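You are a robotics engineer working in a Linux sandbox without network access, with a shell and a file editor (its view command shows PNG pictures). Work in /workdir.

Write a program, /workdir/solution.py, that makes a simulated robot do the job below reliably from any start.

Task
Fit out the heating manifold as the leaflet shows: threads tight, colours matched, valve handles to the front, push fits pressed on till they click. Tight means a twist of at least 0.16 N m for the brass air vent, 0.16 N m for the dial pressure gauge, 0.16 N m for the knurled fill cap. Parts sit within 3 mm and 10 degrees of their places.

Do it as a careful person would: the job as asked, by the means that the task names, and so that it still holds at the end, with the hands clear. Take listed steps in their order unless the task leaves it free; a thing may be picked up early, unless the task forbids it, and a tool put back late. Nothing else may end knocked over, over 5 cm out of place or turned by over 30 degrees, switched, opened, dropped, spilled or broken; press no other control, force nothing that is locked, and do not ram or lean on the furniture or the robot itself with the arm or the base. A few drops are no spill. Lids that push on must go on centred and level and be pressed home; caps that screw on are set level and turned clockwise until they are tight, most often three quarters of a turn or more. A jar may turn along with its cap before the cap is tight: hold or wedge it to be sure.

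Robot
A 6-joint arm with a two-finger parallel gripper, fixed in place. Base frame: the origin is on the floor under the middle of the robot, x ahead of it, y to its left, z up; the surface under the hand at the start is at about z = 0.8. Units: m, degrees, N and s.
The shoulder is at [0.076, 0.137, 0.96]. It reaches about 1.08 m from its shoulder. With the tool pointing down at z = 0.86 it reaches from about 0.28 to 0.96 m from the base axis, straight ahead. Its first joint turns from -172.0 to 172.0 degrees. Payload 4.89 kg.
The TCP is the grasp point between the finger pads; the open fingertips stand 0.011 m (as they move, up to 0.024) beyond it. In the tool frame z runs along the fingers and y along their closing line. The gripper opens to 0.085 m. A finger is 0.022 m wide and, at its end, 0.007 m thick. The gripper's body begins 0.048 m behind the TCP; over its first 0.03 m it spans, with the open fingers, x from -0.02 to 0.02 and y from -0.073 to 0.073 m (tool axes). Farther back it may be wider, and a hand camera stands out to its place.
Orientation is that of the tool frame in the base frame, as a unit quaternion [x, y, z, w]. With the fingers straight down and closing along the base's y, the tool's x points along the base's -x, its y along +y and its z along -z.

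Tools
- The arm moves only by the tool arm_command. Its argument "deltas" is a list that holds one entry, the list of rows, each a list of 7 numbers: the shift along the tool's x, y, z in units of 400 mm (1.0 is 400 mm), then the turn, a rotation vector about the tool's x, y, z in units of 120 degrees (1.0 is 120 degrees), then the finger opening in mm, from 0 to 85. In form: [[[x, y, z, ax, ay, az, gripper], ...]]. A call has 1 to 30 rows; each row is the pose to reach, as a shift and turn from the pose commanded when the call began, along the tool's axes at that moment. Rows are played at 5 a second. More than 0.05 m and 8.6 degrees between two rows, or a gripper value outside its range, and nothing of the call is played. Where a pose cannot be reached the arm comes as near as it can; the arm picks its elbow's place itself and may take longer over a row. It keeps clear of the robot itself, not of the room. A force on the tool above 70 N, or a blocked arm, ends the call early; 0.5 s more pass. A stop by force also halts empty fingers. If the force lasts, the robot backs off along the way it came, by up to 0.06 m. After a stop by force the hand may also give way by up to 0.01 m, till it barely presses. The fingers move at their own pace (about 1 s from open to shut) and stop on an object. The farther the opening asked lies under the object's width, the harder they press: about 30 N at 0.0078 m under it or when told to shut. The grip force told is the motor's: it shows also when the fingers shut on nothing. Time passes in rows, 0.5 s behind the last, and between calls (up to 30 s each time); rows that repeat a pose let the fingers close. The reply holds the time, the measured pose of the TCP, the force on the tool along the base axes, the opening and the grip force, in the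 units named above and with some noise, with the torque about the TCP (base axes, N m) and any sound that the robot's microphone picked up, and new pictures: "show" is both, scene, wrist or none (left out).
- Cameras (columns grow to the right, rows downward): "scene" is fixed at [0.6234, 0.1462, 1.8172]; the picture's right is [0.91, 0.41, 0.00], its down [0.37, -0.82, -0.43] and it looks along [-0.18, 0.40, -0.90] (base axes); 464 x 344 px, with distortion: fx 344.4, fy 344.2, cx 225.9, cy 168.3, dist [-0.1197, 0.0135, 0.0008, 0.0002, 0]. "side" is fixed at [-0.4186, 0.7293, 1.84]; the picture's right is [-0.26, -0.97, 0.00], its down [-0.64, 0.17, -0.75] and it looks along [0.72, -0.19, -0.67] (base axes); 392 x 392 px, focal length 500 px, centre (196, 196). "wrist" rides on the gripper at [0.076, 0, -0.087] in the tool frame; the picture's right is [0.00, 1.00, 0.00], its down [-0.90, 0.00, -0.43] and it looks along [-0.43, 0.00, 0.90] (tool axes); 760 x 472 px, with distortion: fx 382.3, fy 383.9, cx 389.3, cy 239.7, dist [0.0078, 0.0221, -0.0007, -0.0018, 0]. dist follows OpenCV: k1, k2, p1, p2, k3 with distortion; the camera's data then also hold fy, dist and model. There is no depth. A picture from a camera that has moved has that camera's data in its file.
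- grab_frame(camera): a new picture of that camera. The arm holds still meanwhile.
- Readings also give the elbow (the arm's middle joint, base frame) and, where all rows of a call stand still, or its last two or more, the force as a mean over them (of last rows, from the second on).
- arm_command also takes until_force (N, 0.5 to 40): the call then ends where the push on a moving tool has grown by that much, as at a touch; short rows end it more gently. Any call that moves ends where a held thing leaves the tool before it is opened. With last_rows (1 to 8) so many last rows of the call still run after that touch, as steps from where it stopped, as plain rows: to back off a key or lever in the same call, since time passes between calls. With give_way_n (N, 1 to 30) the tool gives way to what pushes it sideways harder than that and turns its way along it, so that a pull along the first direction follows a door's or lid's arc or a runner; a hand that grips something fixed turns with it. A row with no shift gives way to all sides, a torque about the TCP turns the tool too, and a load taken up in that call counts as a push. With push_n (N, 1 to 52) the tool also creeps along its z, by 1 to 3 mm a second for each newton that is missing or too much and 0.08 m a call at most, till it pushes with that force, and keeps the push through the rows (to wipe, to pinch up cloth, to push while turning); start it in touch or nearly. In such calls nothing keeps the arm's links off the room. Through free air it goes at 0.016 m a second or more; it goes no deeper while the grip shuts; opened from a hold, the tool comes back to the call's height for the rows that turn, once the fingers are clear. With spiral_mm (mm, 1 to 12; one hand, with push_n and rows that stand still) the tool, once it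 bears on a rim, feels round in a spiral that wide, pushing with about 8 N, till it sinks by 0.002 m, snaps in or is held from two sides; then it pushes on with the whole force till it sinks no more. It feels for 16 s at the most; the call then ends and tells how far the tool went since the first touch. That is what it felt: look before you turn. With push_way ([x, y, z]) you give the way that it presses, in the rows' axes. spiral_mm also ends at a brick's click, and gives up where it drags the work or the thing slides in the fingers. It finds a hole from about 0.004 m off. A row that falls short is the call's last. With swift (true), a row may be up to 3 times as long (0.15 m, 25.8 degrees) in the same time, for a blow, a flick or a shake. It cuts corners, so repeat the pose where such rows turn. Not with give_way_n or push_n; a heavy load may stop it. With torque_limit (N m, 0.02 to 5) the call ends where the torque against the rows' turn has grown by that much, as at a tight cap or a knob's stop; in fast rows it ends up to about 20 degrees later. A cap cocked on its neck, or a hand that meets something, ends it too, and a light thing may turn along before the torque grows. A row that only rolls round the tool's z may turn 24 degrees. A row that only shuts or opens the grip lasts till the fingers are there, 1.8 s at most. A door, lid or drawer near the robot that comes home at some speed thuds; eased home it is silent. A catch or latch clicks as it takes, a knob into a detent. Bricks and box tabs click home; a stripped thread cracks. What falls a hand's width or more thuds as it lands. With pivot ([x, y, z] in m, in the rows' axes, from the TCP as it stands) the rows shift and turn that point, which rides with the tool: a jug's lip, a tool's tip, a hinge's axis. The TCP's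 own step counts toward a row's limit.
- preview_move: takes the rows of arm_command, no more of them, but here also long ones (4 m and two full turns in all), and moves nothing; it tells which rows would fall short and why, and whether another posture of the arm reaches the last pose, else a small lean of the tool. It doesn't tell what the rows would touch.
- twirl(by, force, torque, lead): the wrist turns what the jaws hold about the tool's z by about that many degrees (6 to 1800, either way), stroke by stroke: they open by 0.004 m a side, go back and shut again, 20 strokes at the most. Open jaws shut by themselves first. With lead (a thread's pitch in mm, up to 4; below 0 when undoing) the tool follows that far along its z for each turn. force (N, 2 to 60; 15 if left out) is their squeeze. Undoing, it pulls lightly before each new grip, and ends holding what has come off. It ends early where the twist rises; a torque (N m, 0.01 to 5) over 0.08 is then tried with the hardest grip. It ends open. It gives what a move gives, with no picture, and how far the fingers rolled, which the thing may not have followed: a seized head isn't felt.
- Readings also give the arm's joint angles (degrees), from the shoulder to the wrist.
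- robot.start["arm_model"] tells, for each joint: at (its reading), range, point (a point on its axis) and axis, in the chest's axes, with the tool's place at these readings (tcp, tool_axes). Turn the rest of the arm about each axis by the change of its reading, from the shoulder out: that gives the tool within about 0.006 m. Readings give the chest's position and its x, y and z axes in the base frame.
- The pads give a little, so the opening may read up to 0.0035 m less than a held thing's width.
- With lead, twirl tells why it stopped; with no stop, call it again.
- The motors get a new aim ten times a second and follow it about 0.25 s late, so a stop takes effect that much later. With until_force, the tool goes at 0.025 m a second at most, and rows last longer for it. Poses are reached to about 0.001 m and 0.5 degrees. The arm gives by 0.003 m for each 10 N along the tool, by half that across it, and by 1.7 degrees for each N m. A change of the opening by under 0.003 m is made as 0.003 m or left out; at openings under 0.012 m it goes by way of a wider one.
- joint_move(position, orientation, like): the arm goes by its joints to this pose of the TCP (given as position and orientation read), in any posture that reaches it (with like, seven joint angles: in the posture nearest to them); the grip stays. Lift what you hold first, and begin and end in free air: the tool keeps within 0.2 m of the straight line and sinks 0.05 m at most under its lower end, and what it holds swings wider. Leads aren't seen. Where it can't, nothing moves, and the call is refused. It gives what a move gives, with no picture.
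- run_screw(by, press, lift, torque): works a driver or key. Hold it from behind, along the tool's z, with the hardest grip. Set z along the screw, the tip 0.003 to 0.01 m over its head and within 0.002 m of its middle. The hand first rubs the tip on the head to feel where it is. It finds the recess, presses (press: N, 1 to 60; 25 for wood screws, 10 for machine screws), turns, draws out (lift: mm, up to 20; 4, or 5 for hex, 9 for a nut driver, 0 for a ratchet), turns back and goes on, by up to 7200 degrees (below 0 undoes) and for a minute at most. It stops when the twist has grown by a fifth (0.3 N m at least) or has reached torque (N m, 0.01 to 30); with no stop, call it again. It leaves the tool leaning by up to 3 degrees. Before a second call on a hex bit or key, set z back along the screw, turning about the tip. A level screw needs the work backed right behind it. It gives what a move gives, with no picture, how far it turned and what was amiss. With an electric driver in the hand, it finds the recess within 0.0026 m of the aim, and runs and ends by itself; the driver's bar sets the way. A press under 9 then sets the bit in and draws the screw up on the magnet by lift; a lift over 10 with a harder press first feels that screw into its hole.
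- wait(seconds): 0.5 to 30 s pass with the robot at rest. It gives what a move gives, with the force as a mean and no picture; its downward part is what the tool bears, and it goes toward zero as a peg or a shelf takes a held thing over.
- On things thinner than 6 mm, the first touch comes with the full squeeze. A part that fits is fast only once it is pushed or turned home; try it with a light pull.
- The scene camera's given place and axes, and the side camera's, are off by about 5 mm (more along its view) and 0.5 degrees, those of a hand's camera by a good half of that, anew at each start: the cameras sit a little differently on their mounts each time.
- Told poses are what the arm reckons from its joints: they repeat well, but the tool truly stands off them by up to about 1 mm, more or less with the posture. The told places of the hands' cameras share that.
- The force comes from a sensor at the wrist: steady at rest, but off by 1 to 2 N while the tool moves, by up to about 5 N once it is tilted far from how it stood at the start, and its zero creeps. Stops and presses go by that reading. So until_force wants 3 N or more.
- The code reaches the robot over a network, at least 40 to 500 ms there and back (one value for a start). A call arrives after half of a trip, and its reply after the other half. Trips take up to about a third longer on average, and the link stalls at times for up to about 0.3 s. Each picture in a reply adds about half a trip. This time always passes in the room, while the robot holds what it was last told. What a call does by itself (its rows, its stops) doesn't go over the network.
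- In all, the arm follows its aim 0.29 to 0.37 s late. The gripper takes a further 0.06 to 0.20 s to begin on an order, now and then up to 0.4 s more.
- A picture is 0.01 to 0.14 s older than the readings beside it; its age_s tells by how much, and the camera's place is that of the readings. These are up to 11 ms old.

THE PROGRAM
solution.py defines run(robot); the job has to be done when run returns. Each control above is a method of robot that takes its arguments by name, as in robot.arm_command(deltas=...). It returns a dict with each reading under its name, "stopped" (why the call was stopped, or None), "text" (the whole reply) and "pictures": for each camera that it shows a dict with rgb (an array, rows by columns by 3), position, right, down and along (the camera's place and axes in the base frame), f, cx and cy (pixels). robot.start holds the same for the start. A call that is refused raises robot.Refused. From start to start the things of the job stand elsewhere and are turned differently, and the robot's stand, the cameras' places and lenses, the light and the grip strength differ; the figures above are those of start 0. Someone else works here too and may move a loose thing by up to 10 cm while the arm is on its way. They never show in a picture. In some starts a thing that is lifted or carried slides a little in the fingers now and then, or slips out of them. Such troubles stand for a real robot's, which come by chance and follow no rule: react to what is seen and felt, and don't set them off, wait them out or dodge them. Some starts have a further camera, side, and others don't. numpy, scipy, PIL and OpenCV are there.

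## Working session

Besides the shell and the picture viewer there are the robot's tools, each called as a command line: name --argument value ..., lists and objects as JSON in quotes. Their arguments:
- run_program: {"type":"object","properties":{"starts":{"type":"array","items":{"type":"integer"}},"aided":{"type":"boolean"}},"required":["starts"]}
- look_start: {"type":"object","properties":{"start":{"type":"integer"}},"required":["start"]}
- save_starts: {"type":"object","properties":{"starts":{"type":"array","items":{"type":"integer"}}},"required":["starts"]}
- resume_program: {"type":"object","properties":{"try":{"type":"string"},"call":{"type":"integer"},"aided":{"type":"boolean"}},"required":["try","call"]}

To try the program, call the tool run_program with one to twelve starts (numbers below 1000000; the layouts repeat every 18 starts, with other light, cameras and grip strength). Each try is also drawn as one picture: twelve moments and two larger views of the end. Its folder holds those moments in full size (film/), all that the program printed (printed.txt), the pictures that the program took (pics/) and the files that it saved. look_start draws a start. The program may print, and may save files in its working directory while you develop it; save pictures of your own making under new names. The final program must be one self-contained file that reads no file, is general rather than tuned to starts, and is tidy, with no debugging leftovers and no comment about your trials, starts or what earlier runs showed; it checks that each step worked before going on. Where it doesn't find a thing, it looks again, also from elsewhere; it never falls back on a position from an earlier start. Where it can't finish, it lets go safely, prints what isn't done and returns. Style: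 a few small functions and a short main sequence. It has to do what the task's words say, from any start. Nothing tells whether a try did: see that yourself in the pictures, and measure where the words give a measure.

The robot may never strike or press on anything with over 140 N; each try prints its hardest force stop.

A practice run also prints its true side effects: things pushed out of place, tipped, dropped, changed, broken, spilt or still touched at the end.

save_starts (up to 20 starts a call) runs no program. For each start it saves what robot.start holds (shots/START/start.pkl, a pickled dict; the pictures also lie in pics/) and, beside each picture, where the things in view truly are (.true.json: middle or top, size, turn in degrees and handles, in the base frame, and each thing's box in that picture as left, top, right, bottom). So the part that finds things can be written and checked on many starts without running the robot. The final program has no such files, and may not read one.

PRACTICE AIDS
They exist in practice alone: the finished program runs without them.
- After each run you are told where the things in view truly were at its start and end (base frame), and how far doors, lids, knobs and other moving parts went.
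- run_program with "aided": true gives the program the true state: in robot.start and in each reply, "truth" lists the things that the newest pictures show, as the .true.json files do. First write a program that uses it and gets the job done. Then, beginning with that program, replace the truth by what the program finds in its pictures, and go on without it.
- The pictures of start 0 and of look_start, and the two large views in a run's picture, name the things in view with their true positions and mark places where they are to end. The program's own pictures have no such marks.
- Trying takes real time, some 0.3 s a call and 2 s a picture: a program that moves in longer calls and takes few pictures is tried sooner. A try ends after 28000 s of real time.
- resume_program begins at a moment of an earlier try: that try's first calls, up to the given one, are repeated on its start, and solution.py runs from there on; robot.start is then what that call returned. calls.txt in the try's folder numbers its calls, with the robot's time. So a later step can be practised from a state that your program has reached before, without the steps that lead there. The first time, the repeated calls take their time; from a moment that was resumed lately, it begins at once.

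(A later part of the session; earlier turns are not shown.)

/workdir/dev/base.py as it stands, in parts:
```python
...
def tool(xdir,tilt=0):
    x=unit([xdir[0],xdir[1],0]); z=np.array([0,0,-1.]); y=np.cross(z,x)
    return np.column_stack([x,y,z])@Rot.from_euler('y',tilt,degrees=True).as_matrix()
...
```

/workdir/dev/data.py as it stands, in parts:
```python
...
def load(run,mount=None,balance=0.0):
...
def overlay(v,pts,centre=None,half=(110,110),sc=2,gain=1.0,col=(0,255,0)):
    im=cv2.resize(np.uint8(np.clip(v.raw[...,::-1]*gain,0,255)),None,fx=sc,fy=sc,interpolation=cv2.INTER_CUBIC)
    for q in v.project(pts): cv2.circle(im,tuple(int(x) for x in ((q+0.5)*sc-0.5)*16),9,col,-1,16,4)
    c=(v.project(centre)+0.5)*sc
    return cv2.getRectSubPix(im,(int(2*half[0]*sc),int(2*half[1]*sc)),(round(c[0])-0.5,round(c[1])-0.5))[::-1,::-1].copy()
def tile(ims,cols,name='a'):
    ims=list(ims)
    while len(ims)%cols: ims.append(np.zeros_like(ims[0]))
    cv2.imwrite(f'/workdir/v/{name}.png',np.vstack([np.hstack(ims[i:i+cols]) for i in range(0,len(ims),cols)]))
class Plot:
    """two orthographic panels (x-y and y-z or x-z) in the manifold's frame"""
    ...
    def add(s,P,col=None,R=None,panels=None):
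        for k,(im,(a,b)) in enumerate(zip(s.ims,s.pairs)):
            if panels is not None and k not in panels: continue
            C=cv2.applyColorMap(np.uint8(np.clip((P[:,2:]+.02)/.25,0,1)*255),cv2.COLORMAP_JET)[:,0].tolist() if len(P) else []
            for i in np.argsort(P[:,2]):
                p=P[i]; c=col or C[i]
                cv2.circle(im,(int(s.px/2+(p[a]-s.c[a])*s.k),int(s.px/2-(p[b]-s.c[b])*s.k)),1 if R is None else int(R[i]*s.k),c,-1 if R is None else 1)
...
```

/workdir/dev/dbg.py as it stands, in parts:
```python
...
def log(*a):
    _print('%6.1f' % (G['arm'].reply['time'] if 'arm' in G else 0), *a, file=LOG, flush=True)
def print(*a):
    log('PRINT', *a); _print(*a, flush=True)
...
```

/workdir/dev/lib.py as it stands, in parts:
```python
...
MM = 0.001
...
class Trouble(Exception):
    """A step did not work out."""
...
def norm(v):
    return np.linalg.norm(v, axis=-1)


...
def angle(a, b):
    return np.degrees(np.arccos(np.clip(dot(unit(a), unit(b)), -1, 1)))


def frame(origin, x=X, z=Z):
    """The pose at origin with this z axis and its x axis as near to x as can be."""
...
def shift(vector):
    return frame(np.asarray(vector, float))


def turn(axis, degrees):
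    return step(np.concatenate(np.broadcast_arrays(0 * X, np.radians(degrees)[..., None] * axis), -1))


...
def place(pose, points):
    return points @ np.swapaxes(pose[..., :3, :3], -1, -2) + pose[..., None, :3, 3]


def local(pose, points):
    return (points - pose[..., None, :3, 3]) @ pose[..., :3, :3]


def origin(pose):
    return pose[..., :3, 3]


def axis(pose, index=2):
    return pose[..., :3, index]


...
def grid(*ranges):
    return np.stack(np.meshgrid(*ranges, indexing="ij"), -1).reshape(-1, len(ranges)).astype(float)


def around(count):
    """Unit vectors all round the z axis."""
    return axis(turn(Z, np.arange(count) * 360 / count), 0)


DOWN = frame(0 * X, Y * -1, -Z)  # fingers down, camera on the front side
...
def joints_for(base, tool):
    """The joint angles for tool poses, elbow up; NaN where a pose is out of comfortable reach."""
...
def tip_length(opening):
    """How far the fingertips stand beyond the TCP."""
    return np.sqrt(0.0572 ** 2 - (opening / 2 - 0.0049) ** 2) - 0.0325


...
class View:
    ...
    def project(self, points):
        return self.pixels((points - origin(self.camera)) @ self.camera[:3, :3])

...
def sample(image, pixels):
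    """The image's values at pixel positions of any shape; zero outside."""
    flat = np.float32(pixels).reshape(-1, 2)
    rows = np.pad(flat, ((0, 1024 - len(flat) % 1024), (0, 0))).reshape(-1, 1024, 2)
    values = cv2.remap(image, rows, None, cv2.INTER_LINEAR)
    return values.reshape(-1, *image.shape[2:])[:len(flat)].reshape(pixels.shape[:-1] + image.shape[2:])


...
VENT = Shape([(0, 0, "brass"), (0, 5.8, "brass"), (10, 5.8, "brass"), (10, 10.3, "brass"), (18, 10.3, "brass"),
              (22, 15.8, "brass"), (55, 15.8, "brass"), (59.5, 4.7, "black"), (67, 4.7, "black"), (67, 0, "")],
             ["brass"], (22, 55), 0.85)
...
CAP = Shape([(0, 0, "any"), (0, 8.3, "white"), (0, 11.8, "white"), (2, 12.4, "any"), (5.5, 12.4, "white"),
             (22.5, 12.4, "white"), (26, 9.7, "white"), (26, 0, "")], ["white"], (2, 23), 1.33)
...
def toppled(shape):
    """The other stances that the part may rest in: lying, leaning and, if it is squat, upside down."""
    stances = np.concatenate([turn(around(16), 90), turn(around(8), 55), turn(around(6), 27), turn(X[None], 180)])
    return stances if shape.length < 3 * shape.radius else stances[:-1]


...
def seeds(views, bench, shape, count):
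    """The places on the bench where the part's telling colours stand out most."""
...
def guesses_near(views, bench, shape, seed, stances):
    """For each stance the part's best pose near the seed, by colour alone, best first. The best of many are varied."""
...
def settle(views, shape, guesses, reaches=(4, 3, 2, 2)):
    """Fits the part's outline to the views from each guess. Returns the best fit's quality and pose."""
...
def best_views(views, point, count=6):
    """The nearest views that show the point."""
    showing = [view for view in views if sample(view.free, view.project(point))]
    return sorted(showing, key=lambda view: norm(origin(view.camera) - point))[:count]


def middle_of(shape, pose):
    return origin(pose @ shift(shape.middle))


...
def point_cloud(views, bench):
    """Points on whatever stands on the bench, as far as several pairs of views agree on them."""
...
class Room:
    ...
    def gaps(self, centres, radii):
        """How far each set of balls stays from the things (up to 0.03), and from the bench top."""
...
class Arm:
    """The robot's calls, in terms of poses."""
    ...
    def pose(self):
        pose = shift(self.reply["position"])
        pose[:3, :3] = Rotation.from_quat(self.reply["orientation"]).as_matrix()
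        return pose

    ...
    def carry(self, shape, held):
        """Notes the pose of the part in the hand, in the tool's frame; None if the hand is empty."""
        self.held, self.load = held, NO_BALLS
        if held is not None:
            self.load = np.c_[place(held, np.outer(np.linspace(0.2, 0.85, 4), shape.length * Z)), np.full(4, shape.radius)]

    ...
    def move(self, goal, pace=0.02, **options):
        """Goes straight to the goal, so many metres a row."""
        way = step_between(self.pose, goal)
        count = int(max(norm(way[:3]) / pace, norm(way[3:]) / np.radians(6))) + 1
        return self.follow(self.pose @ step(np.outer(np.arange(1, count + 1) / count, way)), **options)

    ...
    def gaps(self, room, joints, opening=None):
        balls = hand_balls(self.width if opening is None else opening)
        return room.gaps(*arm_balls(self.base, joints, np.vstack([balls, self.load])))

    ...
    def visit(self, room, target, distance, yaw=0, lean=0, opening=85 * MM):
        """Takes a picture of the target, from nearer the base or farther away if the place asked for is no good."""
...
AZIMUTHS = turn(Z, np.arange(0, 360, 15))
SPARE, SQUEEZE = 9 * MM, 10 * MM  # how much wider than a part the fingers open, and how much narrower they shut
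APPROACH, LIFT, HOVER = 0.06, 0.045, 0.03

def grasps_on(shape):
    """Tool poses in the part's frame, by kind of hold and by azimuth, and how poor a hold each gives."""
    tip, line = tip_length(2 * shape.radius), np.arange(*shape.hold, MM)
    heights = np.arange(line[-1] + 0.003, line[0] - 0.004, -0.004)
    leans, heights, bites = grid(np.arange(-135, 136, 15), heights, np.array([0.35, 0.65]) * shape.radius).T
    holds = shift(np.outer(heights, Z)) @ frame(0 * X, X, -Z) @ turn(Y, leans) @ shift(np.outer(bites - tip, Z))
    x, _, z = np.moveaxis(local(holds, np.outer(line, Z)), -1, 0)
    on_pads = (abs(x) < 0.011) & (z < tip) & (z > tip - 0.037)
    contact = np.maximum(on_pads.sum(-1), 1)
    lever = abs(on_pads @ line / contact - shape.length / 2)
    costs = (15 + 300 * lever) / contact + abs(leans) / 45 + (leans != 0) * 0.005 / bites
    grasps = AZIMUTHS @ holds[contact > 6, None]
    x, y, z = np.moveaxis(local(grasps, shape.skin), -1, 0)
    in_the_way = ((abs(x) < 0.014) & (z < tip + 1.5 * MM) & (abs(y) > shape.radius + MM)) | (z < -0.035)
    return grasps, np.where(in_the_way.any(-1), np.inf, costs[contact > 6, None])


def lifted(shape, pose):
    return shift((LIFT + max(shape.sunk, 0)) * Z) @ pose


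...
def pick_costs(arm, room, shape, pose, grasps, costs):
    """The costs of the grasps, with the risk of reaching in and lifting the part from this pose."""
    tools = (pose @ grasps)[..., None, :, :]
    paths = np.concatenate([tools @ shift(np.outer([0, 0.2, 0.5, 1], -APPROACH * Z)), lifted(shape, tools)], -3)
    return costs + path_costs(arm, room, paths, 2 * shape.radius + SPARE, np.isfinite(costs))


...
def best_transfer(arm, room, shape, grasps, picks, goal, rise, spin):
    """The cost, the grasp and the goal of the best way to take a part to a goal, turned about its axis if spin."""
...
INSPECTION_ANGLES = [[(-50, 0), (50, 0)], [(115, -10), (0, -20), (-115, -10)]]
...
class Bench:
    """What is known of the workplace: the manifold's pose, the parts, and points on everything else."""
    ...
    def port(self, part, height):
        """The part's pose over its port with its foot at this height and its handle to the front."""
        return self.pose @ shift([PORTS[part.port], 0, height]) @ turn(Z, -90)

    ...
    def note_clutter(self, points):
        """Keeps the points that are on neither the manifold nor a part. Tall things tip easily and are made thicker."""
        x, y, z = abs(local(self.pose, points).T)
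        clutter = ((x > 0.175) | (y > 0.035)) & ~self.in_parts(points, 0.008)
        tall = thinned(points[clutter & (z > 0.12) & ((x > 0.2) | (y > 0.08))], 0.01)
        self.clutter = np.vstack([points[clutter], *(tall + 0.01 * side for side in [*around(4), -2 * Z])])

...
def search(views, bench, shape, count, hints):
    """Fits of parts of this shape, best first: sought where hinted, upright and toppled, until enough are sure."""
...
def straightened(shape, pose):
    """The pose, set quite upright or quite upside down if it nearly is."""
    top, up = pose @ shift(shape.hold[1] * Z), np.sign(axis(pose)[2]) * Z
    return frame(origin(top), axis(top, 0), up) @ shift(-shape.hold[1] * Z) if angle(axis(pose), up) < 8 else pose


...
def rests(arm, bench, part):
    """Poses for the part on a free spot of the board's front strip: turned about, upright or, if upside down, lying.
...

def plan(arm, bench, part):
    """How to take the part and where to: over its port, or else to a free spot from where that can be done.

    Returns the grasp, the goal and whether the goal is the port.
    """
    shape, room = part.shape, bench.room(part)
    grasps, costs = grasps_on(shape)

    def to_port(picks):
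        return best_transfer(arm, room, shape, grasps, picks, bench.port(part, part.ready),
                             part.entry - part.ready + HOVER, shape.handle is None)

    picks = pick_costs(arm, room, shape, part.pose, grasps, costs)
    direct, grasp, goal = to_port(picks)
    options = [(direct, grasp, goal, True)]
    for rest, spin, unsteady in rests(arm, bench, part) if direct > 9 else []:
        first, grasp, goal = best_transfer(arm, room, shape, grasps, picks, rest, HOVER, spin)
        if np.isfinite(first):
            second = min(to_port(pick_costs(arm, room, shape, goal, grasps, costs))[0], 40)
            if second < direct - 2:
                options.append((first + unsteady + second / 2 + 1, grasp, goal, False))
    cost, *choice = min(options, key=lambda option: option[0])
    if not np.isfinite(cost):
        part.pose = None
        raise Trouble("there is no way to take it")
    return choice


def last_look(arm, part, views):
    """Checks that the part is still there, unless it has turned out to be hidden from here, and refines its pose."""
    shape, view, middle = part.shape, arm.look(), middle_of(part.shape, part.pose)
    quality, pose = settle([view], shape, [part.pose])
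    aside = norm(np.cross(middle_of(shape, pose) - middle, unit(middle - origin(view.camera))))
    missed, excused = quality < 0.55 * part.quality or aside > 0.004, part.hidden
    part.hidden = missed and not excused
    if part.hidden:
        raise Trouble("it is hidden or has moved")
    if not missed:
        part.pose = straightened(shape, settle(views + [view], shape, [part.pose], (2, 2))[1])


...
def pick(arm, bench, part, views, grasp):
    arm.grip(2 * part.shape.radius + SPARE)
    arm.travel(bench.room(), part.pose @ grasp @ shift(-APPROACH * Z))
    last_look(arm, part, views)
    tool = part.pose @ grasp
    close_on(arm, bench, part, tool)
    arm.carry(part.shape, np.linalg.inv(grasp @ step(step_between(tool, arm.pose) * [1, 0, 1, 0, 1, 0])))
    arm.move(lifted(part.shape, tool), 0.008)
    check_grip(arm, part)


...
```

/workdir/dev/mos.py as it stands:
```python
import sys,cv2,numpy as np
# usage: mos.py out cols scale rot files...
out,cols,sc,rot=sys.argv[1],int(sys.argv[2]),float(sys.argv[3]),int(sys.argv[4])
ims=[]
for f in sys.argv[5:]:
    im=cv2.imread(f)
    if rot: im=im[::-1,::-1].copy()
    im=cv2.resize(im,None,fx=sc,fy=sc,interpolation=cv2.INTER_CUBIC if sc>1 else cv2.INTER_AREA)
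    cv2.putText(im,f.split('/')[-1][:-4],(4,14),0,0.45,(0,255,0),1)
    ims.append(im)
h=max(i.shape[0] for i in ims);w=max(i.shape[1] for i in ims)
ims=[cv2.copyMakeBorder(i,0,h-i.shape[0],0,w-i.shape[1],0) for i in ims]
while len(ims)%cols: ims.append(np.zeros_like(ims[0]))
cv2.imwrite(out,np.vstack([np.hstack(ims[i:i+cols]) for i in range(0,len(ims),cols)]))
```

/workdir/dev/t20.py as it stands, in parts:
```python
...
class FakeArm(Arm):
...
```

View /workdir/v/a.png

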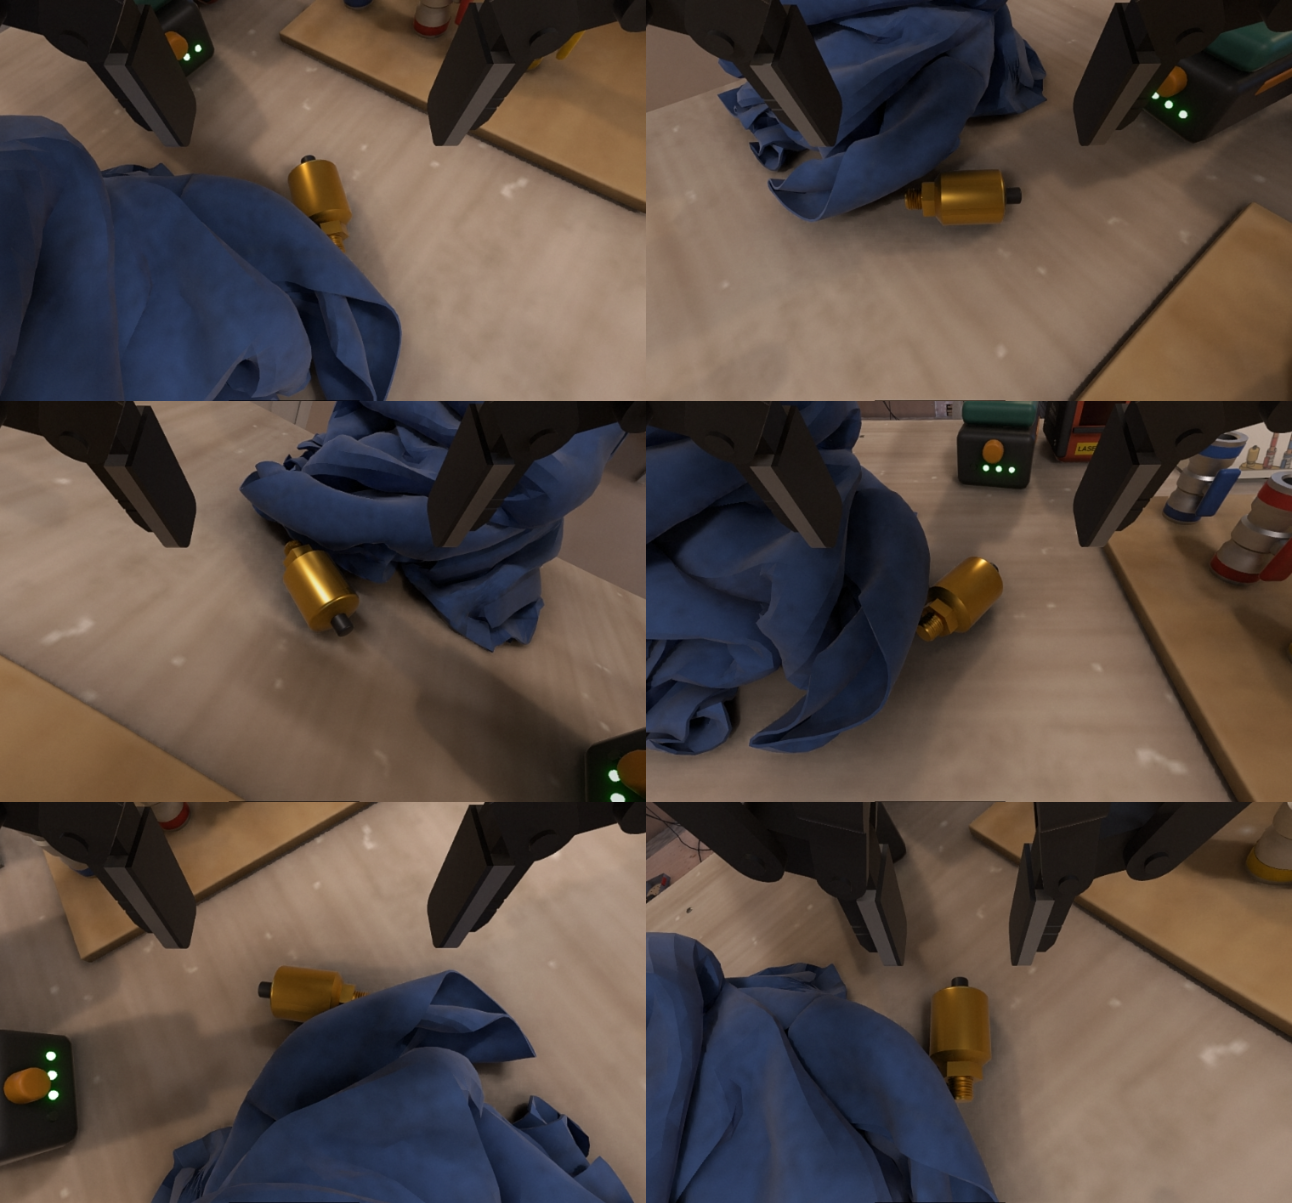

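```bash
cd /workdir/dev; cat > t23.py <<'E'
from t20 import *
np.set_printoptions(precision=1)
st=int(sys.argv[1])
bp,cl,poses=pickle.load(open(f'/workdir/runs/015_start{st}/state.pkl','rb')); B=Bench(bp); B.clutter=cl; arm=FakeArm(st)
for p,q in zip(B.parts,poses): p.pose=q
p=B.parts[0]
p.pose=bp@frame(np.array([-438,-31.7,0.2])*MM,Z,np.array([.61,.79,0]))@shift(-VENT.middle)
room=B.room(p); tip=tip_length(2*VENT.radius)
L,A,H,Bi=grid(np.arange(-135,136,7.5),np.arange(0,360,7.5),np.arange(0.036,0.058,0.004),[0.0055]).T
G=turn(Z,A)@shift(np.outer(H,Z))@frame(0*X,X,-Z)@turn(Y,L)@shift(np.outer(Bi-tip,Z))
T=p.pose@G; k=axis(T)[:,2]<-0.3; L,A,H,T=L[k],A[k],H[k],T[k]
paths=np.stack([T,T@shift(-.012*Z),T@shift(-.03*Z),T@shift(-.06*Z),shift(.02*Z)@T,shift(.045*Z)@T],1)
J=joints_for(arm.base,paths); r=np.isfinite(J).all((1,2)); L,A,H,T,J=L[r],A[r],H[r],T[r],J[r]
th,fl=arm.gaps(room,J,2*VENT.radius+SPARE); s=fl.min(1)>.0005
print(len(L),s.sum())
for name,cols in (('all',[0,1,2,3,5]),('back only',[0,1,2,3]),('short',[0,1,2,4])):
    print(name)
    idx=np.where(s)[0][np.argsort(-th[s][:,cols].min(1))[:10]]
    for i in idx: print('lean %.0f az %.0f h %.0f'%(L[i],A[i],H[i]*1e3),axis(T[i])@bp[:3,:3],'cam',axis(T[i],0)@bp[:3,:3],th[i]*1e3,'%.1f'%(fl[i,0]*1e3),J[i,0].round())
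E
OMP_NUM_THREADS=1 python3 -u t23.py 9;  OMP_NUM_THREADS=1 python3 -u t20.py 45 5
```

```text
1700 492
all
lean 45 az 188 h 56 [-0.5 -0.5 -0.7] cam [ 0.4  0.6 -0.7] [ 6.5 12.8 19.5 19.3  7.  -3.1] 2.1 [  66.   69.   32.   79.   49. -133.]
lean 45 az 188 h 52 [-0.5 -0.5 -0.7] cam [ 0.4  0.6 -0.7] [ 6.5 11.9 18.3 17.9  4.5 -4.7] 2.1 [  66.   69.   33.   79.   49. -133.]
lean -112 az 15 h 56 [ 0.   0.4 -0.9] cam [-0.6 -0.7 -0.4] [-5.5 -3.1  1.  13.   2.2  2.7] 1.4 [ 83.  53.  68. 141. 108.  76.]
lean 45 az 188 h 48 [-0.5 -0.5 -0.7] cam [ 0.4  0.6 -0.7] [ 5.5 12.  16.7 16.6  2.  -6. ] 2.1 [  66.   68.   34.   80.   49. -133.]
lean -120 az 15 h 36 [ 0.1  0.5 -0.8] cam [-0.6 -0.6 -0.5] [-6.7 -6.6 -3.5  5.4 -3.6 -2.4] 0.5 [ 87.  54.  68. 143. 117.  79.]
lean -112 az 15 h 48 [ 0.   0.4 -0.9] cam [-0.6 -0.7 -0.4] [-6.7 -5.1 -2.4 10.8 -1.4  7.3] 1.4 [ 84.  53.  69. 141. 108.  76.]
lean -112 az 15 h 44 [ 0.   0.4 -0.9] cam [-0.6 -0.7 -0.4] [-6.8 -6.4 -3.1 10.  -3.6  4. ] 1.4 [ 84.  53.  69. 141. 108.  76.]
lean 60 az 195 h 56 [-0.5 -0.3 -0.8] cam [ 0.4  0.8 -0.5] [ 9.8 10.6 10.2 -1.1  3.2 -6.9] 0.5 [  68.   58.   55.  109.   57. -125.]
lean -120 az 8 h 52 [ 0.2  0.5 -0.9] cam [-0.6 -0.6 -0.5] [-6.9 -6.3 -3.7  2.7 -5.9  5.2] 3.5 [ 86.  56.  61. 131. 118.  77.]
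lean -105 az 15 h 36 [-0.   0.4 -0.9] cam [-0.6 -0.7 -0.2] [-7.1 -6.3 -3.8 13.4 -4.3 -0.9] 2.2 [ 82.  51.  69. 139. 101.  75.]
back only
lean 45 az 188 h 52 [-0.5 -0.5 -0.7] cam [ 0.4  0.6 -0.7] [ 6.5 11.9 18.3 17.9  4.5 -4.7] 2.1 [  66.   69.   33.   79.   49. -133.]
lean 45 az 188 h 56 [-0.5 -0.5 -0.7] cam [ 0.4  0.6 -0.7] [ 6.5 12.8 19.5 19.3  7.  -3.1] 2.1 [  66.   69.   32.   79.   49. -133.]
lean 45 az 188 h 48 [-0.5 -0.5 -0.7] cam [ 0.4  0.6 -0.7] [ 5.5 12.  16.7 16.6  2.  -6. ] 2.1 [  66.   68.   34.   80.   49. -133.]
lean 52 az 188 h 56 [-0.5 -0.4 -0.8] cam [ 0.4  0.7 -0.6] [  4.7   6.6   6.5   5.6  -1.2 -13.1] 2.8 [  67.   65.   39.   88.   55. -128.]
lean 52 az 188 h 52 [-0.5 -0.4 -0.8] cam [ 0.4  0.7 -0.6] [  2.8   4.7   4.6   4.6  -2.9 -15.5] 2.8 [  67.   65.   40.   89.   55. -127.]
lean 45 az 188 h 44 [-0.5 -0.5 -0.7] cam [ 0.4  0.6 -0.7] [ 1.8  8.6 14.5 15.  -0.8 -7.2] 2.1 [  66.   68.   34.   80.   49. -132.]
lean 60 az 195 h 48 [-0.5 -0.3 -0.8] cam [ 0.4  0.8 -0.5] [ 4.1  7.7  7.8  1.3  0.7 -9.5] 0.5 [  68.   57.   55.  109.   57. -124.]
lean 52 az 188 h 48 [-0.5 -0.4 -0.8] cam [ 0.4  0.7 -0.6] [  0.9   3.    2.9   3.   -4.6 -17.6] 2.8 [  68.   64.   40.   89.   55. -127.]
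lean 60 az 195 h 44 [-0.5 -0.3 -0.8] cam [ 0.4  0.8 -0.5] [  0.2   4.3   7.    1.5  -2.6 -10.5] 0.5 [  68.   57.   56.  110.   57. -124.]
lean 60 az 195 h 52 [-0.5 -0.3 -0.8] cam [ 0.4  0.8 -0.5] [ 8.   9.   8.9 -0.4  1.9 -8.2] 0.5 [  68.   57.   55.  109.   57. -124.]
short
lean 45 az 188 h 56 [-0.5 -0.5 -0.7] cam [ 0.4  0.6 -0.7] [ 6.5 12.8 19.5 19.3  7.  -3.1] 2.1 [  66.   69.   32.   79.   49. -133.]
lean 45 az 188 h 52 [-0.5 -0.5 -0.7] cam [ 0.4  0.6 -0.7] [ 6.5 11.9 18.3 17.9  4.5 -4.7] 2.1 [  66.   69.   33.   79.   49. -133.]
lean 60 az 195 h 56 [-0.5 -0.3 -0.8] cam [ 0.4  0.8 -0.5] [ 9.8 10.6 10.2 -1.1  3.2 -6.9] 0.5 [  68.   58.   55.  109.   57. -125.]
lean 45 az 188 h 48 [-0.5 -0.5 -0.7] cam [ 0.4  0.6 -0.7] [ 5.5 12.  16.7 16.6  2.  -6. ] 2.1 [  66.   68.   34.   80.   49. -133.]
lean 60 az 195 h 52 [-0.5 -0.3 -0.8] cam [ 0.4  0.8 -0.5] [ 8.   9.   8.9 -0.4  1.9 -8.2] 0.5 [  68.   57.   55.  109.   57. -124.]
lean 60 az 195 h 48 [-0.5 -0.3 -0.8] cam [ 0.4  0.8 -0.5] [ 4.1  7.7  7.8  1.3  0.7 -9.5] 0.5 [  68.   57.   55.  109.   57. -124.]
lean 45 az 188 h 44 [-0.5 -0.5 -0.7] cam [ 0.4  0.6 -0.7] [ 1.8  8.6 14.5 15.  -0.8 -7.2] 2.1 [  66.   68.   34.   80.   49. -132.]
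lean 52 az 188 h 56 [-0.5 -0.4 -0.8] cam [ 0.4  0.7 -0.6] [  4.7   6.6   6.5   5.6  -1.2 -13.1] 2.8 [  67.   65.   39.   88.   55. -128.]
lean 60 az 195 h 44 [-0.5 -0.3 -0.8] cam [ 0.4  0.8 -0.5] [  0.2   4.3   7.    1.5  -2.6 -10.5] 0.5 [  68.   57.   56.  110.   57. -124.]
lean 52 az 188 h 52 [-0.5 -0.4 -0.8] cam [ 0.4  0.7 -0.6] [  2.8   4.7   4.6   4.6  -2.9 -15.5] 2.8 [  67.   65.   40.   89.   55. -127.]
45 65s [1.05, 1.16, 1.76, 1.04, 1.29, 1.05, 1.32, 1.42, 1.32, 1.92, 1.81, 0.0] 131189
    air vent there is no way to take it
    pressure gauge lean 0 tip [ 0.   0.  27.8] port True axis at pick [-0.  0. -1.] goal [ 0. -0. -1.] part axis [-0.  0.  1.] gaps [ 8.5 28.3] 3s
    fill cap lean 0 tip [0.  0.  4.4] port True axis at pick [-0.  0. -1.] goal [ 0. -0. -1.] part axis [-0.  0.  1.] gaps [30.   4.5] 1s
    red valve lean 0 tip [ 0.   0.  49.4] port True axis at pick [-0.  0. -1.] goal [ 0. -0. -1.] part axis [-0.  0.  1.] gaps [18.3 49.3] 1s
    blue valve lean 0 tip [ 0.   0.  49.4] port True axis at pick [-0.  0. -1.] goal [ 0. -0. -1.] part axis [-0.  0.  1.] gaps [12.9 49.6] 1s
    yellow valve lean 0 tip [ 0.   0.  49.4] port True axis at pick [-0.  0. -1.] goal [ 0. -0. -1.] part axis [-0.  0.  1.] gaps [17.2 48.4] 1s
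    red tail lean 0 tip [ 0.   0.  53.4] port True axis at pick [-0.  0. -1.] goal [ 0. -0. -1.] part axis [-0.  0.  1.] gaps [16.2 53.7] 6s
    blue tail lean 0 tip [ 0.   0.  53.4] port True axis at pick [-0.  0. -1.] goal [ 0. -0. -1.] part axis [-0.  0.  1.] gaps [18.  52.1] 6s
    yellow tail lean 0 tip [ 0.   0.  53.4] port True axis at pick [-0.  0. -1.] goal [ 0. -0. -1.] part axis [-0.  0.  1.] gaps [13.  52.1] 6s
    cap on the red tail lean 0 tip [0.  0.  4.9] port True axis at pick [-0.  0. -1.] goal [ 0. -0. -1.] part axis [-0.  0.  1.] gaps [19.8  5.1] 1s
    cap on the blue tail lean 0 tip [0.  0.  4.9] port True axis at pick [-0.  0. -1.] goal [ 0. -0. -1.] part axis [-0.  0.  1.] gaps [30.   4.3] 1sTraceback (most recent call last):
  File "/workdir/dev/t20.py", line 23, in <module>
    p.pose=straightened(p.shape,p.pose)
           ~~~~~~~~~~~~^^^^^^^^^^^^^^^^
  File "/workdir/dev/lib.py", line 1050, in straightened
    top, up = pose @ shift(shape.hold[1] * Z), np.sign(axis(pose)[2]) * Z
              ~~~~~^~~~~~~~~~~~~~~~~~~~~~~~~~
ValueError: matmul: Input operand 0 does not have enough dimensions (has 0, gufunc core with signature (n?,k),(k,m?)->(n?,m?) requires 1)
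```

```bash
cd /workdir/dev; grep -A8 -e "--- 9" ../v/truth.txt; cat > t24.py <<'E'
from t20 import *
np.set_printoptions(precision=1)
for st in (45,9):
    V=[v for v in load(f'015_start{st}') if v.tag in('row0','row1','row2')]; B=Bench(V[-1].meta['bench'])
    T={}
    for v in V:
        for t in v.meta['truth']:
            if 'cap' in t['name'] and 'white' in t['name'] and 'centre' in t: T[tuple(np.round(t['centre'],3))]=t
    print(st,[(local(B.pose,np.array(k)[None])[0]*1e3,t['tilt']) for k,t in T.items()])
    S=seeds(V,B.pose,CAP,20); print(np.int32(local(B.pose,np.array(S))*1e3).tolist())
    ims=[]
    for k,t in T.items():
        if t['tilt']>20:
            near=best_views(V,np.array(k))
            ims+=[overlay(v,np.zeros((0,3)),np.array(k),(50,50),2) for v in near]
            s,g=guesses_near(near,B.pose,CAP,np.array(k),toppled(CAP)); print(s,settle(near,CAP,g)[0])
    tile(ims,6,'a%d'%st)
E
OMP_NUM_THREADS=1 python3 -u t24.py; python3 mos.py ../v/a.png 1 1 0 ../v/a45.png ../v/a9.png
```

```text
--- 9
  brass air ve 0.09 0.851 0.816 98.0 90 0.796 0.836
  dial pressur 0.276 0.514 0.831 -86.0 0 0.809 0.853
  knurled fill 0.376 0.448 0.817 -40.0 0 0.809 0.826
  red banded p 0.64 0.421 0.854 -45.0 0 0.809 0.899
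  red push fit 0.231 0.743 0.839 -45.0 0 0.809 0.869
  white push f 0.366 0.314 0.813 -171.0 0 0.8 0.826
  white push f 0.435 0.274 0.812 137.0 88 0.799 0.825
  white push f 0.456 0.194 0.813 -161.0 0 0.8 0.826
45 [(array([ 137.2, -215.9,   -3.8]), 0), (array([ 213.6, -194.6,   -4.8]), 88), (array([ 285. , -236.2,   -3.8]), 0)]
[[286, -237, 5], [138, -213, 5], [214, -193, 5], [82, -37, 5], [-137, -37, 5], [154, -37, 5], [-1, 142, 5], [470, 34, 9], [398, 50, 9], [130, 146, 9], [198, 150, 5], [-193, 146, 5], [-69, -129, 9], [430, -21, 5], [454, -13, 5], [62, 142, 5], [386, 10, 5], [-101, 142, 5], [-129, 138, 5], [-469, -145, 5]]
1.370286227356881 1.6368608977513892
9 [(array([ 136.9, -214.2,   -2.5]), 0), (array([ 214. , -193.6,   -3.5]), 88), (array([ 285.4, -235.3,   -2.5]), 0)]
[[214, -193, 5], [138, -213, 9], [286, -237, 5], [82, -37, 5], [154, -37, 5], [-149, -37, 5], [470, 34, 9], [-5, 142, 5], [398, 54, 9], [194, 146, 5], [126, 142, 9], [-193, 146, 5], [458, -5, 9], [-65, -129, 9], [62, 142, 5], [394, -9, 9], [-101, 142, 5], [-457, -149, 5], [-129, 138, 5], [278, 134, 9]]
1.823659726012371 1.837121708474446
```

View /workdir/v/a.png

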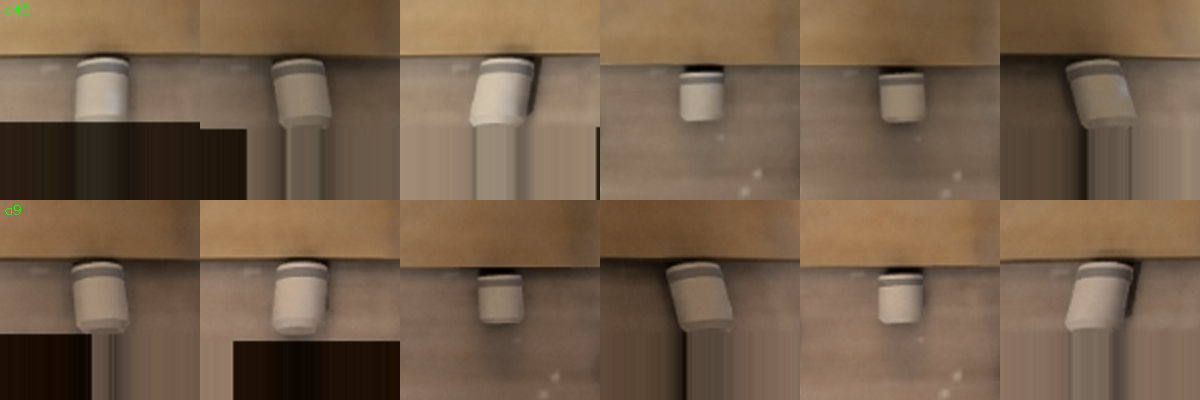

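```bash
cd /workdir/dev; python3 - <<'E'
import re
def sub(f,a,b):
    s=open(f).read(); assert s.count(a)==1,(f,a,s.count(a)); open(f,'w').write(s.replace(a,b))
sub('src/45_find.py','''    """The nearest views that show the point."""
    showing = [view for view in views if sample(view.free, view.project(point))]
    return sorted(showing, key=lambda view: norm(origin(view.camera) - point))[:count]
''','''    """The views that show the point from nearest by and with the most of what lies round it."""
    def worth(view):
        return sample(view.free, view.project(point + 0.025 * around(8))).mean() ** 2 / norm(origin(view.camera) - point)

    return sorted((view for view in views if sample(view.free, view.project(point))), key=worth)[::-1][:count]
''')
sub('src/70_plan.py','''def grasps_on(shape):
    """Tool poses in the part's frame, by kind of hold and by azimuth, and how poor a hold each gives."""''','''def grasps_on(shape, offset=0.0):
    """Tool poses in the part's frame, by kind of hold and by azimuth from offset on, and how poor a hold each gives."""''')
sub('src/70_plan.py','grasps = AZIMUTHS @ holds[contact > 6, None]','grasps = turn(Z, offset) @ AZIMUTHS @ holds[contact > 6, None]')
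sub('src/70_plan.py','''def lifted(shape, pose):
    return shift((LIFT + max(shape.sunk, 0)) * Z) @ pose
''','''def lifted(shape, pose, tool):
    """Where the tool takes a part first: up off its peg if it stands, else back the way the fingers came."""
    if abs(axis(pose)[2]) > 0.9:
        return shift((LIFT + max(shape.sunk, 0)) * Z) @ tool
    return shift(0.005 * Z) @ tool @ shift(-APPROACH * Z)
''')
sub('src/70_plan.py','lifted(shape, tools)]','lifted(shape, pose, tools)]')
sub('src/80_job.py','arm.move(lifted(part.shape, tool), 0.008)','arm.move(lifted(part.shape, part.pose, tool), 0.008)')
s=open('src/80_job.py').read()
a=s.index('def plan('); b=s.index('def last_look')
s=s[:a]+'''def transfers(arm, bench, part, grasps, costs):
    """Ways to take the part over its port, or else to a free spot from where that can be done.

    Each is given by its cost, the grasp, the goal and whether the goal is the port.
    """
    def to_port(picks):
        return best_transfer(arm, room, shape, grasps, picks, bench.port(part, part.ready),
                             part.entry - part.ready + HOVER, shape.handle is None)

    shape, room = part.shape, bench.room(part)
    picks = pick_costs(arm, room, shape, part.pose, grasps, costs)
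    direct, grasp, goal = to_port(picks)
    yield direct, grasp, goal, True
    for rest, spin, unsteady in rests(arm, bench, part) if direct > 9 and np.isfinite(picks).any() else []:
        first, grasp, goal = best_transfer(arm, room, shape, grasps, picks, rest, HOVER, spin)
        if np.isfinite(first):
            second = min(to_port(pick_costs(arm, room, shape, goal, grasps, costs))[0], 40)
            if second < direct - 2:
                yield first + unsteady + second / 2 + 1, grasp, goal, False


def plan(arm, bench, part):
    """The best way to take the part on; grasps from in-between sides are tried as long as there is no good one."""
    best = (np.inf,)
    for offset, good in ((0, 12), (7.5, 25), (3.75, 25), (11.25, np.inf)):
        best = min(best, *transfers(arm, bench, part, *grasps_on(part.shape, offset)), key=lambda option: option[0])
        if best[0] < good:
            return best[1:]
    part.pose = None
    raise Trouble("there is no way to take it")


'''+s[b:]
open('src/80_job.py','w').write(s)
E
./build.sh dev/dbg.py
cat > t25.py <<'E'
# offline: full plan + travel simulation on survey data
from t20 import *
import lib
np.set_printoptions(precision=1)
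class SimArm(FakeArm):
    pose=property(lambda s:s._pose); joints=property(lambda s:joints_for(s.base,s._pose)); width=property(lambda s:s.opening)
    def follow(s,poses,**o):
        g=np.minimum(*s.gaps(s.room,joints_for(s.base,poses))); s.log.append('%d/%.0f%s'%(len(poses),g.min()*1e3,'!' if o else '')); s._pose=poses[-1]; return True
    def grip(s,o): s.opening=o
    def travel(s,room,goal): s.room=room; Arm.travel(s,room,goal)
    def look(s): return None
def sim(st,fresh):
    f=f'/workdir/runs/015_start{st}/state.pkl'
    if fresh:
        V=[v for v in load(f'015_start{st}') if v.tag in('row0','row1','row2')]; B=Bench(V[-1].meta['bench'])
        for shape in dict.fromkeys(p.shape for p in B.parts):
            alike=[p for p in B.parts if p.shape is shape]
            for p,q in zip(alike,search(V,B,shape,len(alike),[])): p.quality,p.pose=q
        B.note_clutter(point_cloud(V,B.pose)); print(st,[round(float(p.quality),2) for p in B.parts],len(B.clutter))
        pickle.dump((B.pose,B.clutter,[p.pose for p in B.parts]),open(f,'wb'))
    bp,cl,poses=pickle.load(open(f,'rb')); B=Bench(bp); B.clutter=cl
    for p,q in zip(B.parts,poses): p.pose=q
    SimArm.opening=.085; arm=SimArm(st); arm._pose=bp@shift([0,0,.3])@DOWN; arm.opening=.085
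    for p in B.parts:
        if p.pose is None: print(p.name,'missing'); continue
        p.pose=straightened(p.shape,p.pose)
        for k in range(3):
            arm.log=[]; t=time.process_time()
            try:
                for yaw,lean in sum(INSPECTION_ANGLES[:1+(axis(p.pose)[2]<.9)],[]): arm.visit(B.room(),middle_of(p.shape,p.pose),.2,yaw,lean)
                best=[]; tr=lib.transfers
                def spy(*a):
                    r=list(tr(*a)); best.append(round(float(min(x[0] for x in r)),1)); return r
                lib.transfers=spy
                try: g,goal,port=plan(arm,B,p)
                finally: lib.transfers=tr
                arm.grip(2*p.shape.radius+SPARE); arm.log.append('pick'); tool=p.pose@g; arm.travel(B.room(),tool@shift(-APPROACH*Z))
                gaps=np.array(arm.gaps(B.room(p),joints_for(arm.base,tool)))*1e3
                arm._pose=lifted(p.shape,p.pose,tool); arm.opening=2*p.shape.radius; arm.carry(p.shape,np.linalg.inv(g)); arm.log.append('carry')
                arm.travel(B.room(p),shift((HOVER+port*(p.entry-p.ready))*Z)@goal@g); arm.carry(p.shape,None)
                print('  %-22s'%p.name,best,'lean %.0f h %.0f port %d'%(angle(axis(g),-Z),origin(g@shift(.0236*Z))[2]*1e3,port),axis(tool)@bp[:3,:3],gaps,' '.join(arm.log),'%.0fs'%(time.process_time()-t))
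            except Trouble as e: print(p.name,e,arm.log); break
            if port: break
            p.pose=goal
        p.pose=B.port(p,p.seat)
if __name__=='__main__':
    for a in sys.argv[1:]: sim(int(a.rstrip('f')),a.endswith('f'))
E
(OMP_NUM_THREADS=1 python3 -u t25.py 45f 28f > o1.txt 2>&1 &) ; OMP_NUM_THREADS=1 python3 -u t25.py 9f 5f > o2.txt 2>&1; sleep 20; cat o1.txt o2.txt
```

```text
45 [1.19, 1.16, 1.76, 1.07, 1.29, 1.1, 1.32, 1.42, 1.33, 1.92, 1.81, 1.71] 130954
air vent there is no way to take it ['15/30', '22/27', '10/26', '22/20', '25/22']
  pressure gauge         [1.7] lean 0 h 26 port 1 [-0.  0. -1.] [ 8.5 28.3] 12/21 14/30 pick 5/30 carry 15/15 4s
  fill cap               [2.2] lean 0 h 5 port 1 [-0.  0. -1.] [30.   4.5] 9/30 14/30 pick 8/30 carry 12/19 1s
  red valve              [2.3] lean 30 h 27 port 1 [-0.3 -0.4 -0.9] [10.8 21.5] 16/30 14/30 pick 12/20 carry 11/3 2s
  blue valve             [2.4] lean 0 h 50 port 1 [-0.  0. -1.] [12.9 49.6] 10/28 14/30 pick 4/30 carry 12/2 1s
  yellow valve           [2.7] lean 30 h 27 port 1 [-0.3 -0.4 -0.9] [ 8.8 21.2] 19/28 14/30 pick 12/28 carry 14/3 2s
  red tail               [0.7] lean 0 h 54 port 1 [-0.  0. -1.] [16.5 54.1] 7/16 14/30 pick 13/24 carry 9/28 5s
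  blue tail              [0.8] lean 0 h 54 port 1 [-0.  0. -1.] [18.  52.1] 14/23 14/30 pick 11/25 carry 8/24 5s
  yellow tail            [0.9] lean 0 h 54 port 1 [-0.  0. -1.] [12.2 52.9] 13/23 14/30 pick 16/24 carry 8/30 6s
  cap on the red tail    [1.6] lean 0 h 6 port 1 [-0.  0. -1.] [19.8  5.1] 13/15 14/30 pick 1/30 carry 16/21 1s
  cap on the blue tail   [1.7] lean 0 h 6 port 1 [-0.  0. -1.] [30.   4.3] 11/26 14/30 pick 10/30 carry 12/21 1s
  cap on the yellow tail [5.1] lean 75 h 12 port 1 [ 0.1  0.2 -1. ] [30.   3.8] 11/24 14/30 10/30 17/30 17/30 pick 17/30 carry 20/21 1s
28 [1.17, 1.06, 1.66, 1.1, 1.27, 1.06, 1.41, 1.4, 1.18, 1.88, 1.81, 1.7] 130944
  air vent               [3.6] lean 60 h 30 port 1 [-0.4  0.1 -0.9] [10.1  5.9] 11/30 14/30 10/30 17/30 17/30 pick 6/27 carry 21/26 2s
9 [1.11, 1.14, 1.75, 1.05, 1.32, 1.04, 1.41, 1.5, 1.31, 2.04, 2.01, 1.79] 132781
air vent there is no way to take it ['15/30', '22/28', '10/26', '22/21', '25/22']
  pressure gauge         [1.7] lean 0 h 26 port 1 [-0.  0. -1.] [ 8.3 28.6] 16/22 14/30 pick 5/30 carry 15/15 3s
  fill cap               [2.1] lean 0 h 5 port 1 [-0.  0. -1.] [14.5  5.5] 9/30 14/30 pick 20/30 carry 7/19 1s
  red valve              [1.3] lean 0 h 22 port 1 [-0.  0. -1.] [ 8.8 21.2] 16/30 14/30 pick 3/22 carry 11/4 1s
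  blue valve             [1.0] lean 0 h 30 port 1 [-0.  0. -1.] [ 9.9 29. ] 16/29 14/30 pick 3/30 carry 13/2 1s
  yellow valve           [2.6] lean 0 h 50 port 1 [-0.  0. -1.] [ 9.8 48.1] 16/30 14/30 pick 6/30 carry 13/3! 2s
  red tail               [0.7] lean 0 h 52 port 1 [-0.  0. -1.] [15.5 52.1] 20/25 14/30 pick 10/22 carry 9/28 5s
  blue tail              [0.8] lean 0 h 54 port 1 [-0.  0. -1.] [19.  54.3] 14/23 14/30 pick 9/25 carry 8/24 5s
  yellow tail            [0.8] lean 0 h 58 port 1 [-0.  0. -1.] [16.4 54. ] 13/23 14/30 pick 9/25 carry 6/30 8s
  cap on the red tail    [2.7] lean 0 h 14 port 1 [-0.  0. -1.] [ 8.1 14.3] 13/20 14/30 pick 11/30 carry 16/21 1s
  cap on the blue tail   [1.6] lean 0 h 6 port 1 [-0.  0. -1.] [30.   5.9] 11/30 14/30 pick 10/30 carry 12/21 1s
  cap on the yellow tail [4.8] lean 90 h 13 port 1 [ 0.   0.1 -1. ] [30.   3.9] 11/24 14/30 10/30 17/30 17/30 pick 17/30 carry 21/21 1s
5 [1.39, 1.26, 1.79, 1.16, 1.32, 1.02, 1.67, 1.47, 1.55, 2.07, 1.99, 1.94] 131539
numpy/linalg/_linalg.py:2431: RuntimeWarning: invalid value encountered in det
  r = _umath_linalg.det(a, signature=signature)
Traceback (most recent call last):
  File "/workdir/dev/t25.py", line 47, in <module>
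    for a in sys.argv[1:]: sim(int(a.rstrip('f')),a.endswith('f'))
                           ~~~^^^^^^^^^^^^^^^^^^^^^^^^^^^^^^^^^^^^
  File "/workdir/dev/t25.py", line 30, in sim
    for yaw,lean in sum(INSPECTION_ANGLES[:1+(axis(p.pose)[2]<.9)],[]): arm.visit(B.room(),middle_of(p.shape,p.pose),.2,yaw,lean)
                                                                        ~~~~~~~~~^^^^^^^^^^^^^^^^^^^^^^^^^^^^^^^^^^^^^^^^^^^^^^^^
  File "/workdir/dev/lib.py", line 864, in visit
    self.travel(room, poses[index])
    ~~~~~~~~~~~^^^^^^^^^^^^^^^^^^^^
  File "/workdir/dev/t25.py", line 10, in travel
    def travel(s,room,goal): s.room=room; Arm.travel(s,room,goal)
                                          ~~~~~~~~~~^^^^^^^^^^^^^
  File "/workdir/dev/lib.py", line 840, in travel
    way = self.spaced(stops, [0.015])
  File "/workdir/dev/lib.py", line 827, in spaced
    turns = Rotation.from_matrix((np.linalg.inv(poses[:-1]) @ poses[1:])[:, :3, :3]).magnitude()
            ~~~~~~~~~~~~~~~~~~~~^^^^^^^^^^^^^^^^^^^^^^^^^^^^^^^^^^^^^^^^^^^^^^^^^^^^
  File "scipy/spatial/transform/_rotation.pyx", line 1159, in scipy.spatial.transform._rotation.Rotation.from_matrix
numpy.linalg.LinAlgError: SVD did not converge
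```

```bash
cd /workdir/dev; cat o1.txt | tail -12; python3 - <<'E'
s=open('t25.py').read()
s=s.replace("arm._pose=bp@shift([0,0,.3])@DOWN","arm._pose=shift([.55,.08,1.17])@frame(0*X,-X,-Z)")
s=s.replace("    for p in B.parts:\n        if p.pose is None","    if st%18==9: B.parts[0].pose=bp@frame(np.array([-438,-31.7,0.2])*MM+(st==45)*np.array([0,1.2,-1.2])*MM,Z,np.array([.61,.79,0]))@shift(-VENT.middle)@turn(Z,float(os.environ.get('SPIN',0)))\n    for p in B.parts[:int(os.environ.get('N',12))]:\n        if p.pose is None")
open('t25.py','w').write(s)
E
for s in 0 3 5; do SPIN=$s N=1 OMP_NUM_THREADS=1 python3 -u t25.py 9 45; done;  OMP_NUM_THREADS=1 python3 -u t25.py 5
```

```text
  cap on the blue tail   [1.7] lean 0 h 6 port 1 [-0.  0. -1.] [30.   4.3] 11/26 14/30 pick 10/30 carry 12/21 1s
  cap on the yellow tail [5.1] lean 75 h 12 port 1 [ 0.1  0.2 -1. ] [30.   3.8] 11/24 14/30 10/30 17/30 17/30 pick 17/30 carry 20/21 1s
28 [1.17, 1.06, 1.66, 1.1, 1.27, 1.06, 1.41, 1.4, 1.18, 1.88, 1.81, 1.7] 130944
  air vent               [3.6] lean 60 h 30 port 1 [-0.4  0.1 -0.9] [10.1  5.9] 11/30 14/30 10/30 17/30 17/30 pick 6/27 carry 21/26 2s
  pressure gauge         [8.6] lean 105 h 36 port 0 [-0.2  0.1 -1. ] [4.5 5.5] 16/16 20/21 17/22 28/19 24/20 pick 41/7 carry 18/7 8s
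  pressure gauge         [2.7] lean 30 h 12 port 1 [ 0.9 -0.  -0.5] [14.9  3.8] 22/17 14/30 10/30 17/30 17/30 pick 34/28 carry 25/15 2s
  fill cap               [2.3] lean 0 h 5 port 1 [-0.  0. -1.] [30.   3.6] 12/24 14/30 pick 9/30 carry 11/19 1s
  red valve              [0.8] lean 0 h 26 port 1 [-0.  0. -1.] [16.  23.7] 16/30 14/30 pick 8/24 carry 12/-13! 1s
  blue valve             [4.9] lean 30 h 51 port 1 [-0.5 -0.1 -0.9] [ 8.  44.9] 12/30 14/30 pick 19/27 carry 13/-9! 1s
  yellow valve           [3.6] lean 45 h 28 port 1 [ 0.   0.7 -0.7] [ 6.5 19.3] 11/30 14/30 pick 13/24 carry 15/-3! 1s
  red tail               [0.8] lean 0 h 52 port 1 [-0.  0. -1.] [13.1 51.8] 14/25 14/30 pick 1/22 carry 9/27 4s
  blue tail              [0.8] lean 0 h 56 port 1 [-0.  0. -1.] [19.4 54.8] 14/24 14/30 pick 10/24 carry 8/24 5s
  air vent               [13.8, 5.9] lean 45 h 45 port 1 [-0.5 -0.5 -0.7] [6.4 2.1] 29/30 22/29 10/25 22/23 25/22 pick 50/11 carry 31/15 15s
  air vent               [inf, 6.6] lean 45 h 41 port 1 [-0.5 -0.5 -0.7] [5.1 0.9] 29/30 22/27 10/26 22/22 25/22 pick 51/8 carry 36/5 3s
  air vent               [23.2, 6.3] lean 45 h 45 port 1 [-0.5 -0.5 -0.7] [6.1 0.9] 29/30 22/29 10/25 22/23 25/22 pick 51/11 carry 36/8 14s
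  air vent               [inf, inf, 6.9] lean 45 h 45 port 1 [-0.5 -0.5 -0.7] [5.5 1.2] 29/30 22/27 10/26 22/22 25/22 pick 50/10 carry 34/7 3s
  air vent               [17.6, inf] lean 45 h 37 port 1 [-0.5 -0.5 -0.7] [-1.5  3.1] 29/30 22/29 10/25 22/23 25/22 pick 50/7 carry 35/5 12s
air vent there is no way to take it ['29/30', '22/27', '10/26', '22/22', '25/22']
  air vent               [0.8] lean 0 h 23 port 1 [ 0.  0. -1.] [13.4 23. ] 15/30 14/30 pick 4/24 carry 15/1! 3s
  pressure gauge         [1.7] lean 0 h 26 port 1 [ 0.  0. -1.] [ 9.9 28.2] 13/18 14/30 pick 5/30 carry 18/15 2s
  fill cap               [2.3] lean 0 h 5 port 1 [ 0.  0. -1.] [30.  5.] 9/30 14/30 pick 7/30 carry 13/19 1s
  red valve              [1.7] lean 0 h 18 port 1 [ 0.  0. -1.] [ 9.  16.6] 16/30 14/30 pick 4/20 carry 10/26 1s
  blue valve             [3.5] lean 30 h 39 port 1 [-0.2  0.4 -0.9] [ 5.6 34.2] 17/24 14/30 pick 5/29 carry 14/-3! 1s
  yellow valve           [1.0] lean 0 h 18 port 1 [ 0.  0. -1.] [30.  16.2] 16/30 14/30 pick 12/19 carry 13/24 1s
  red tail               [3.9] lean 30 h 73 port 1 [ 0.5  0.2 -0.9] [ 8.5 66.7] 8/18 14/30 pick 18/30 carry 10/30 1s
  blue tail              [1.7] lean 0 h 50 port 1 [ 0.  0. -1.] [14.1 49.5] 11/23 14/30 pick 1/21 carry 8/25 4s
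  yellow tail            [2.2] lean 15 h 52 port 1 [ 0.1  0.2 -1. ] [13.7 48.4] 20/23 14/30 pick 13/23 carry 7/30 4s
  cap on the red tail    [4.9] lean 60 h 7 port 1 [-0.   0.6 -0.8] [30.   2.6] 16/30 14/30 10/30 17/30 17/30 pick 18/30 carry 28/21 1s
  cap on the blue tail   [4.8] lean 75 h 12 port 1 [-0.   0.3 -1. ] [16.1  3.8] 33/30 14/30 10/30 17/30 17/30 pick 11/30 carry 32/21 1s
  cap on the yellow tail [3.3] lean 15 h 10 port 1 [ 0.3 -0.  -1. ] [7.7 7.6] 18/30 14/30 pick 21/30 carry 17/21 1s
```

```bash
cd /workdir/dev; cat > t26.py <<'E'
from t20 import *
ims=[]
for st in (28,5):
    bp,cl,poses=pickle.load(open(f'/workdir/runs/015_start{st}/state.pkl','rb')); B=Bench(bp)
    for p,q in zip(B.parts,poses): p.pose=q
    c=local(bp,middle_of(B.parts[4].shape,B.parts[4].pose)[None])[0]
    L=local(bp,cl); L=L[(abs(L-c)[:,:2]<.1).all(1)]; P=Plot(c+[0,0,.04],0.1,430,((0,1),(0,2),(1,2))); P.add(L)
    for p in B.parts: P.add(local(bp,place(p.pose,p.shape.skin)),(0,0,0))
    ims+=P.ims
tile(ims,3)
E
python3 t26.py
```

```text
(no output)
```

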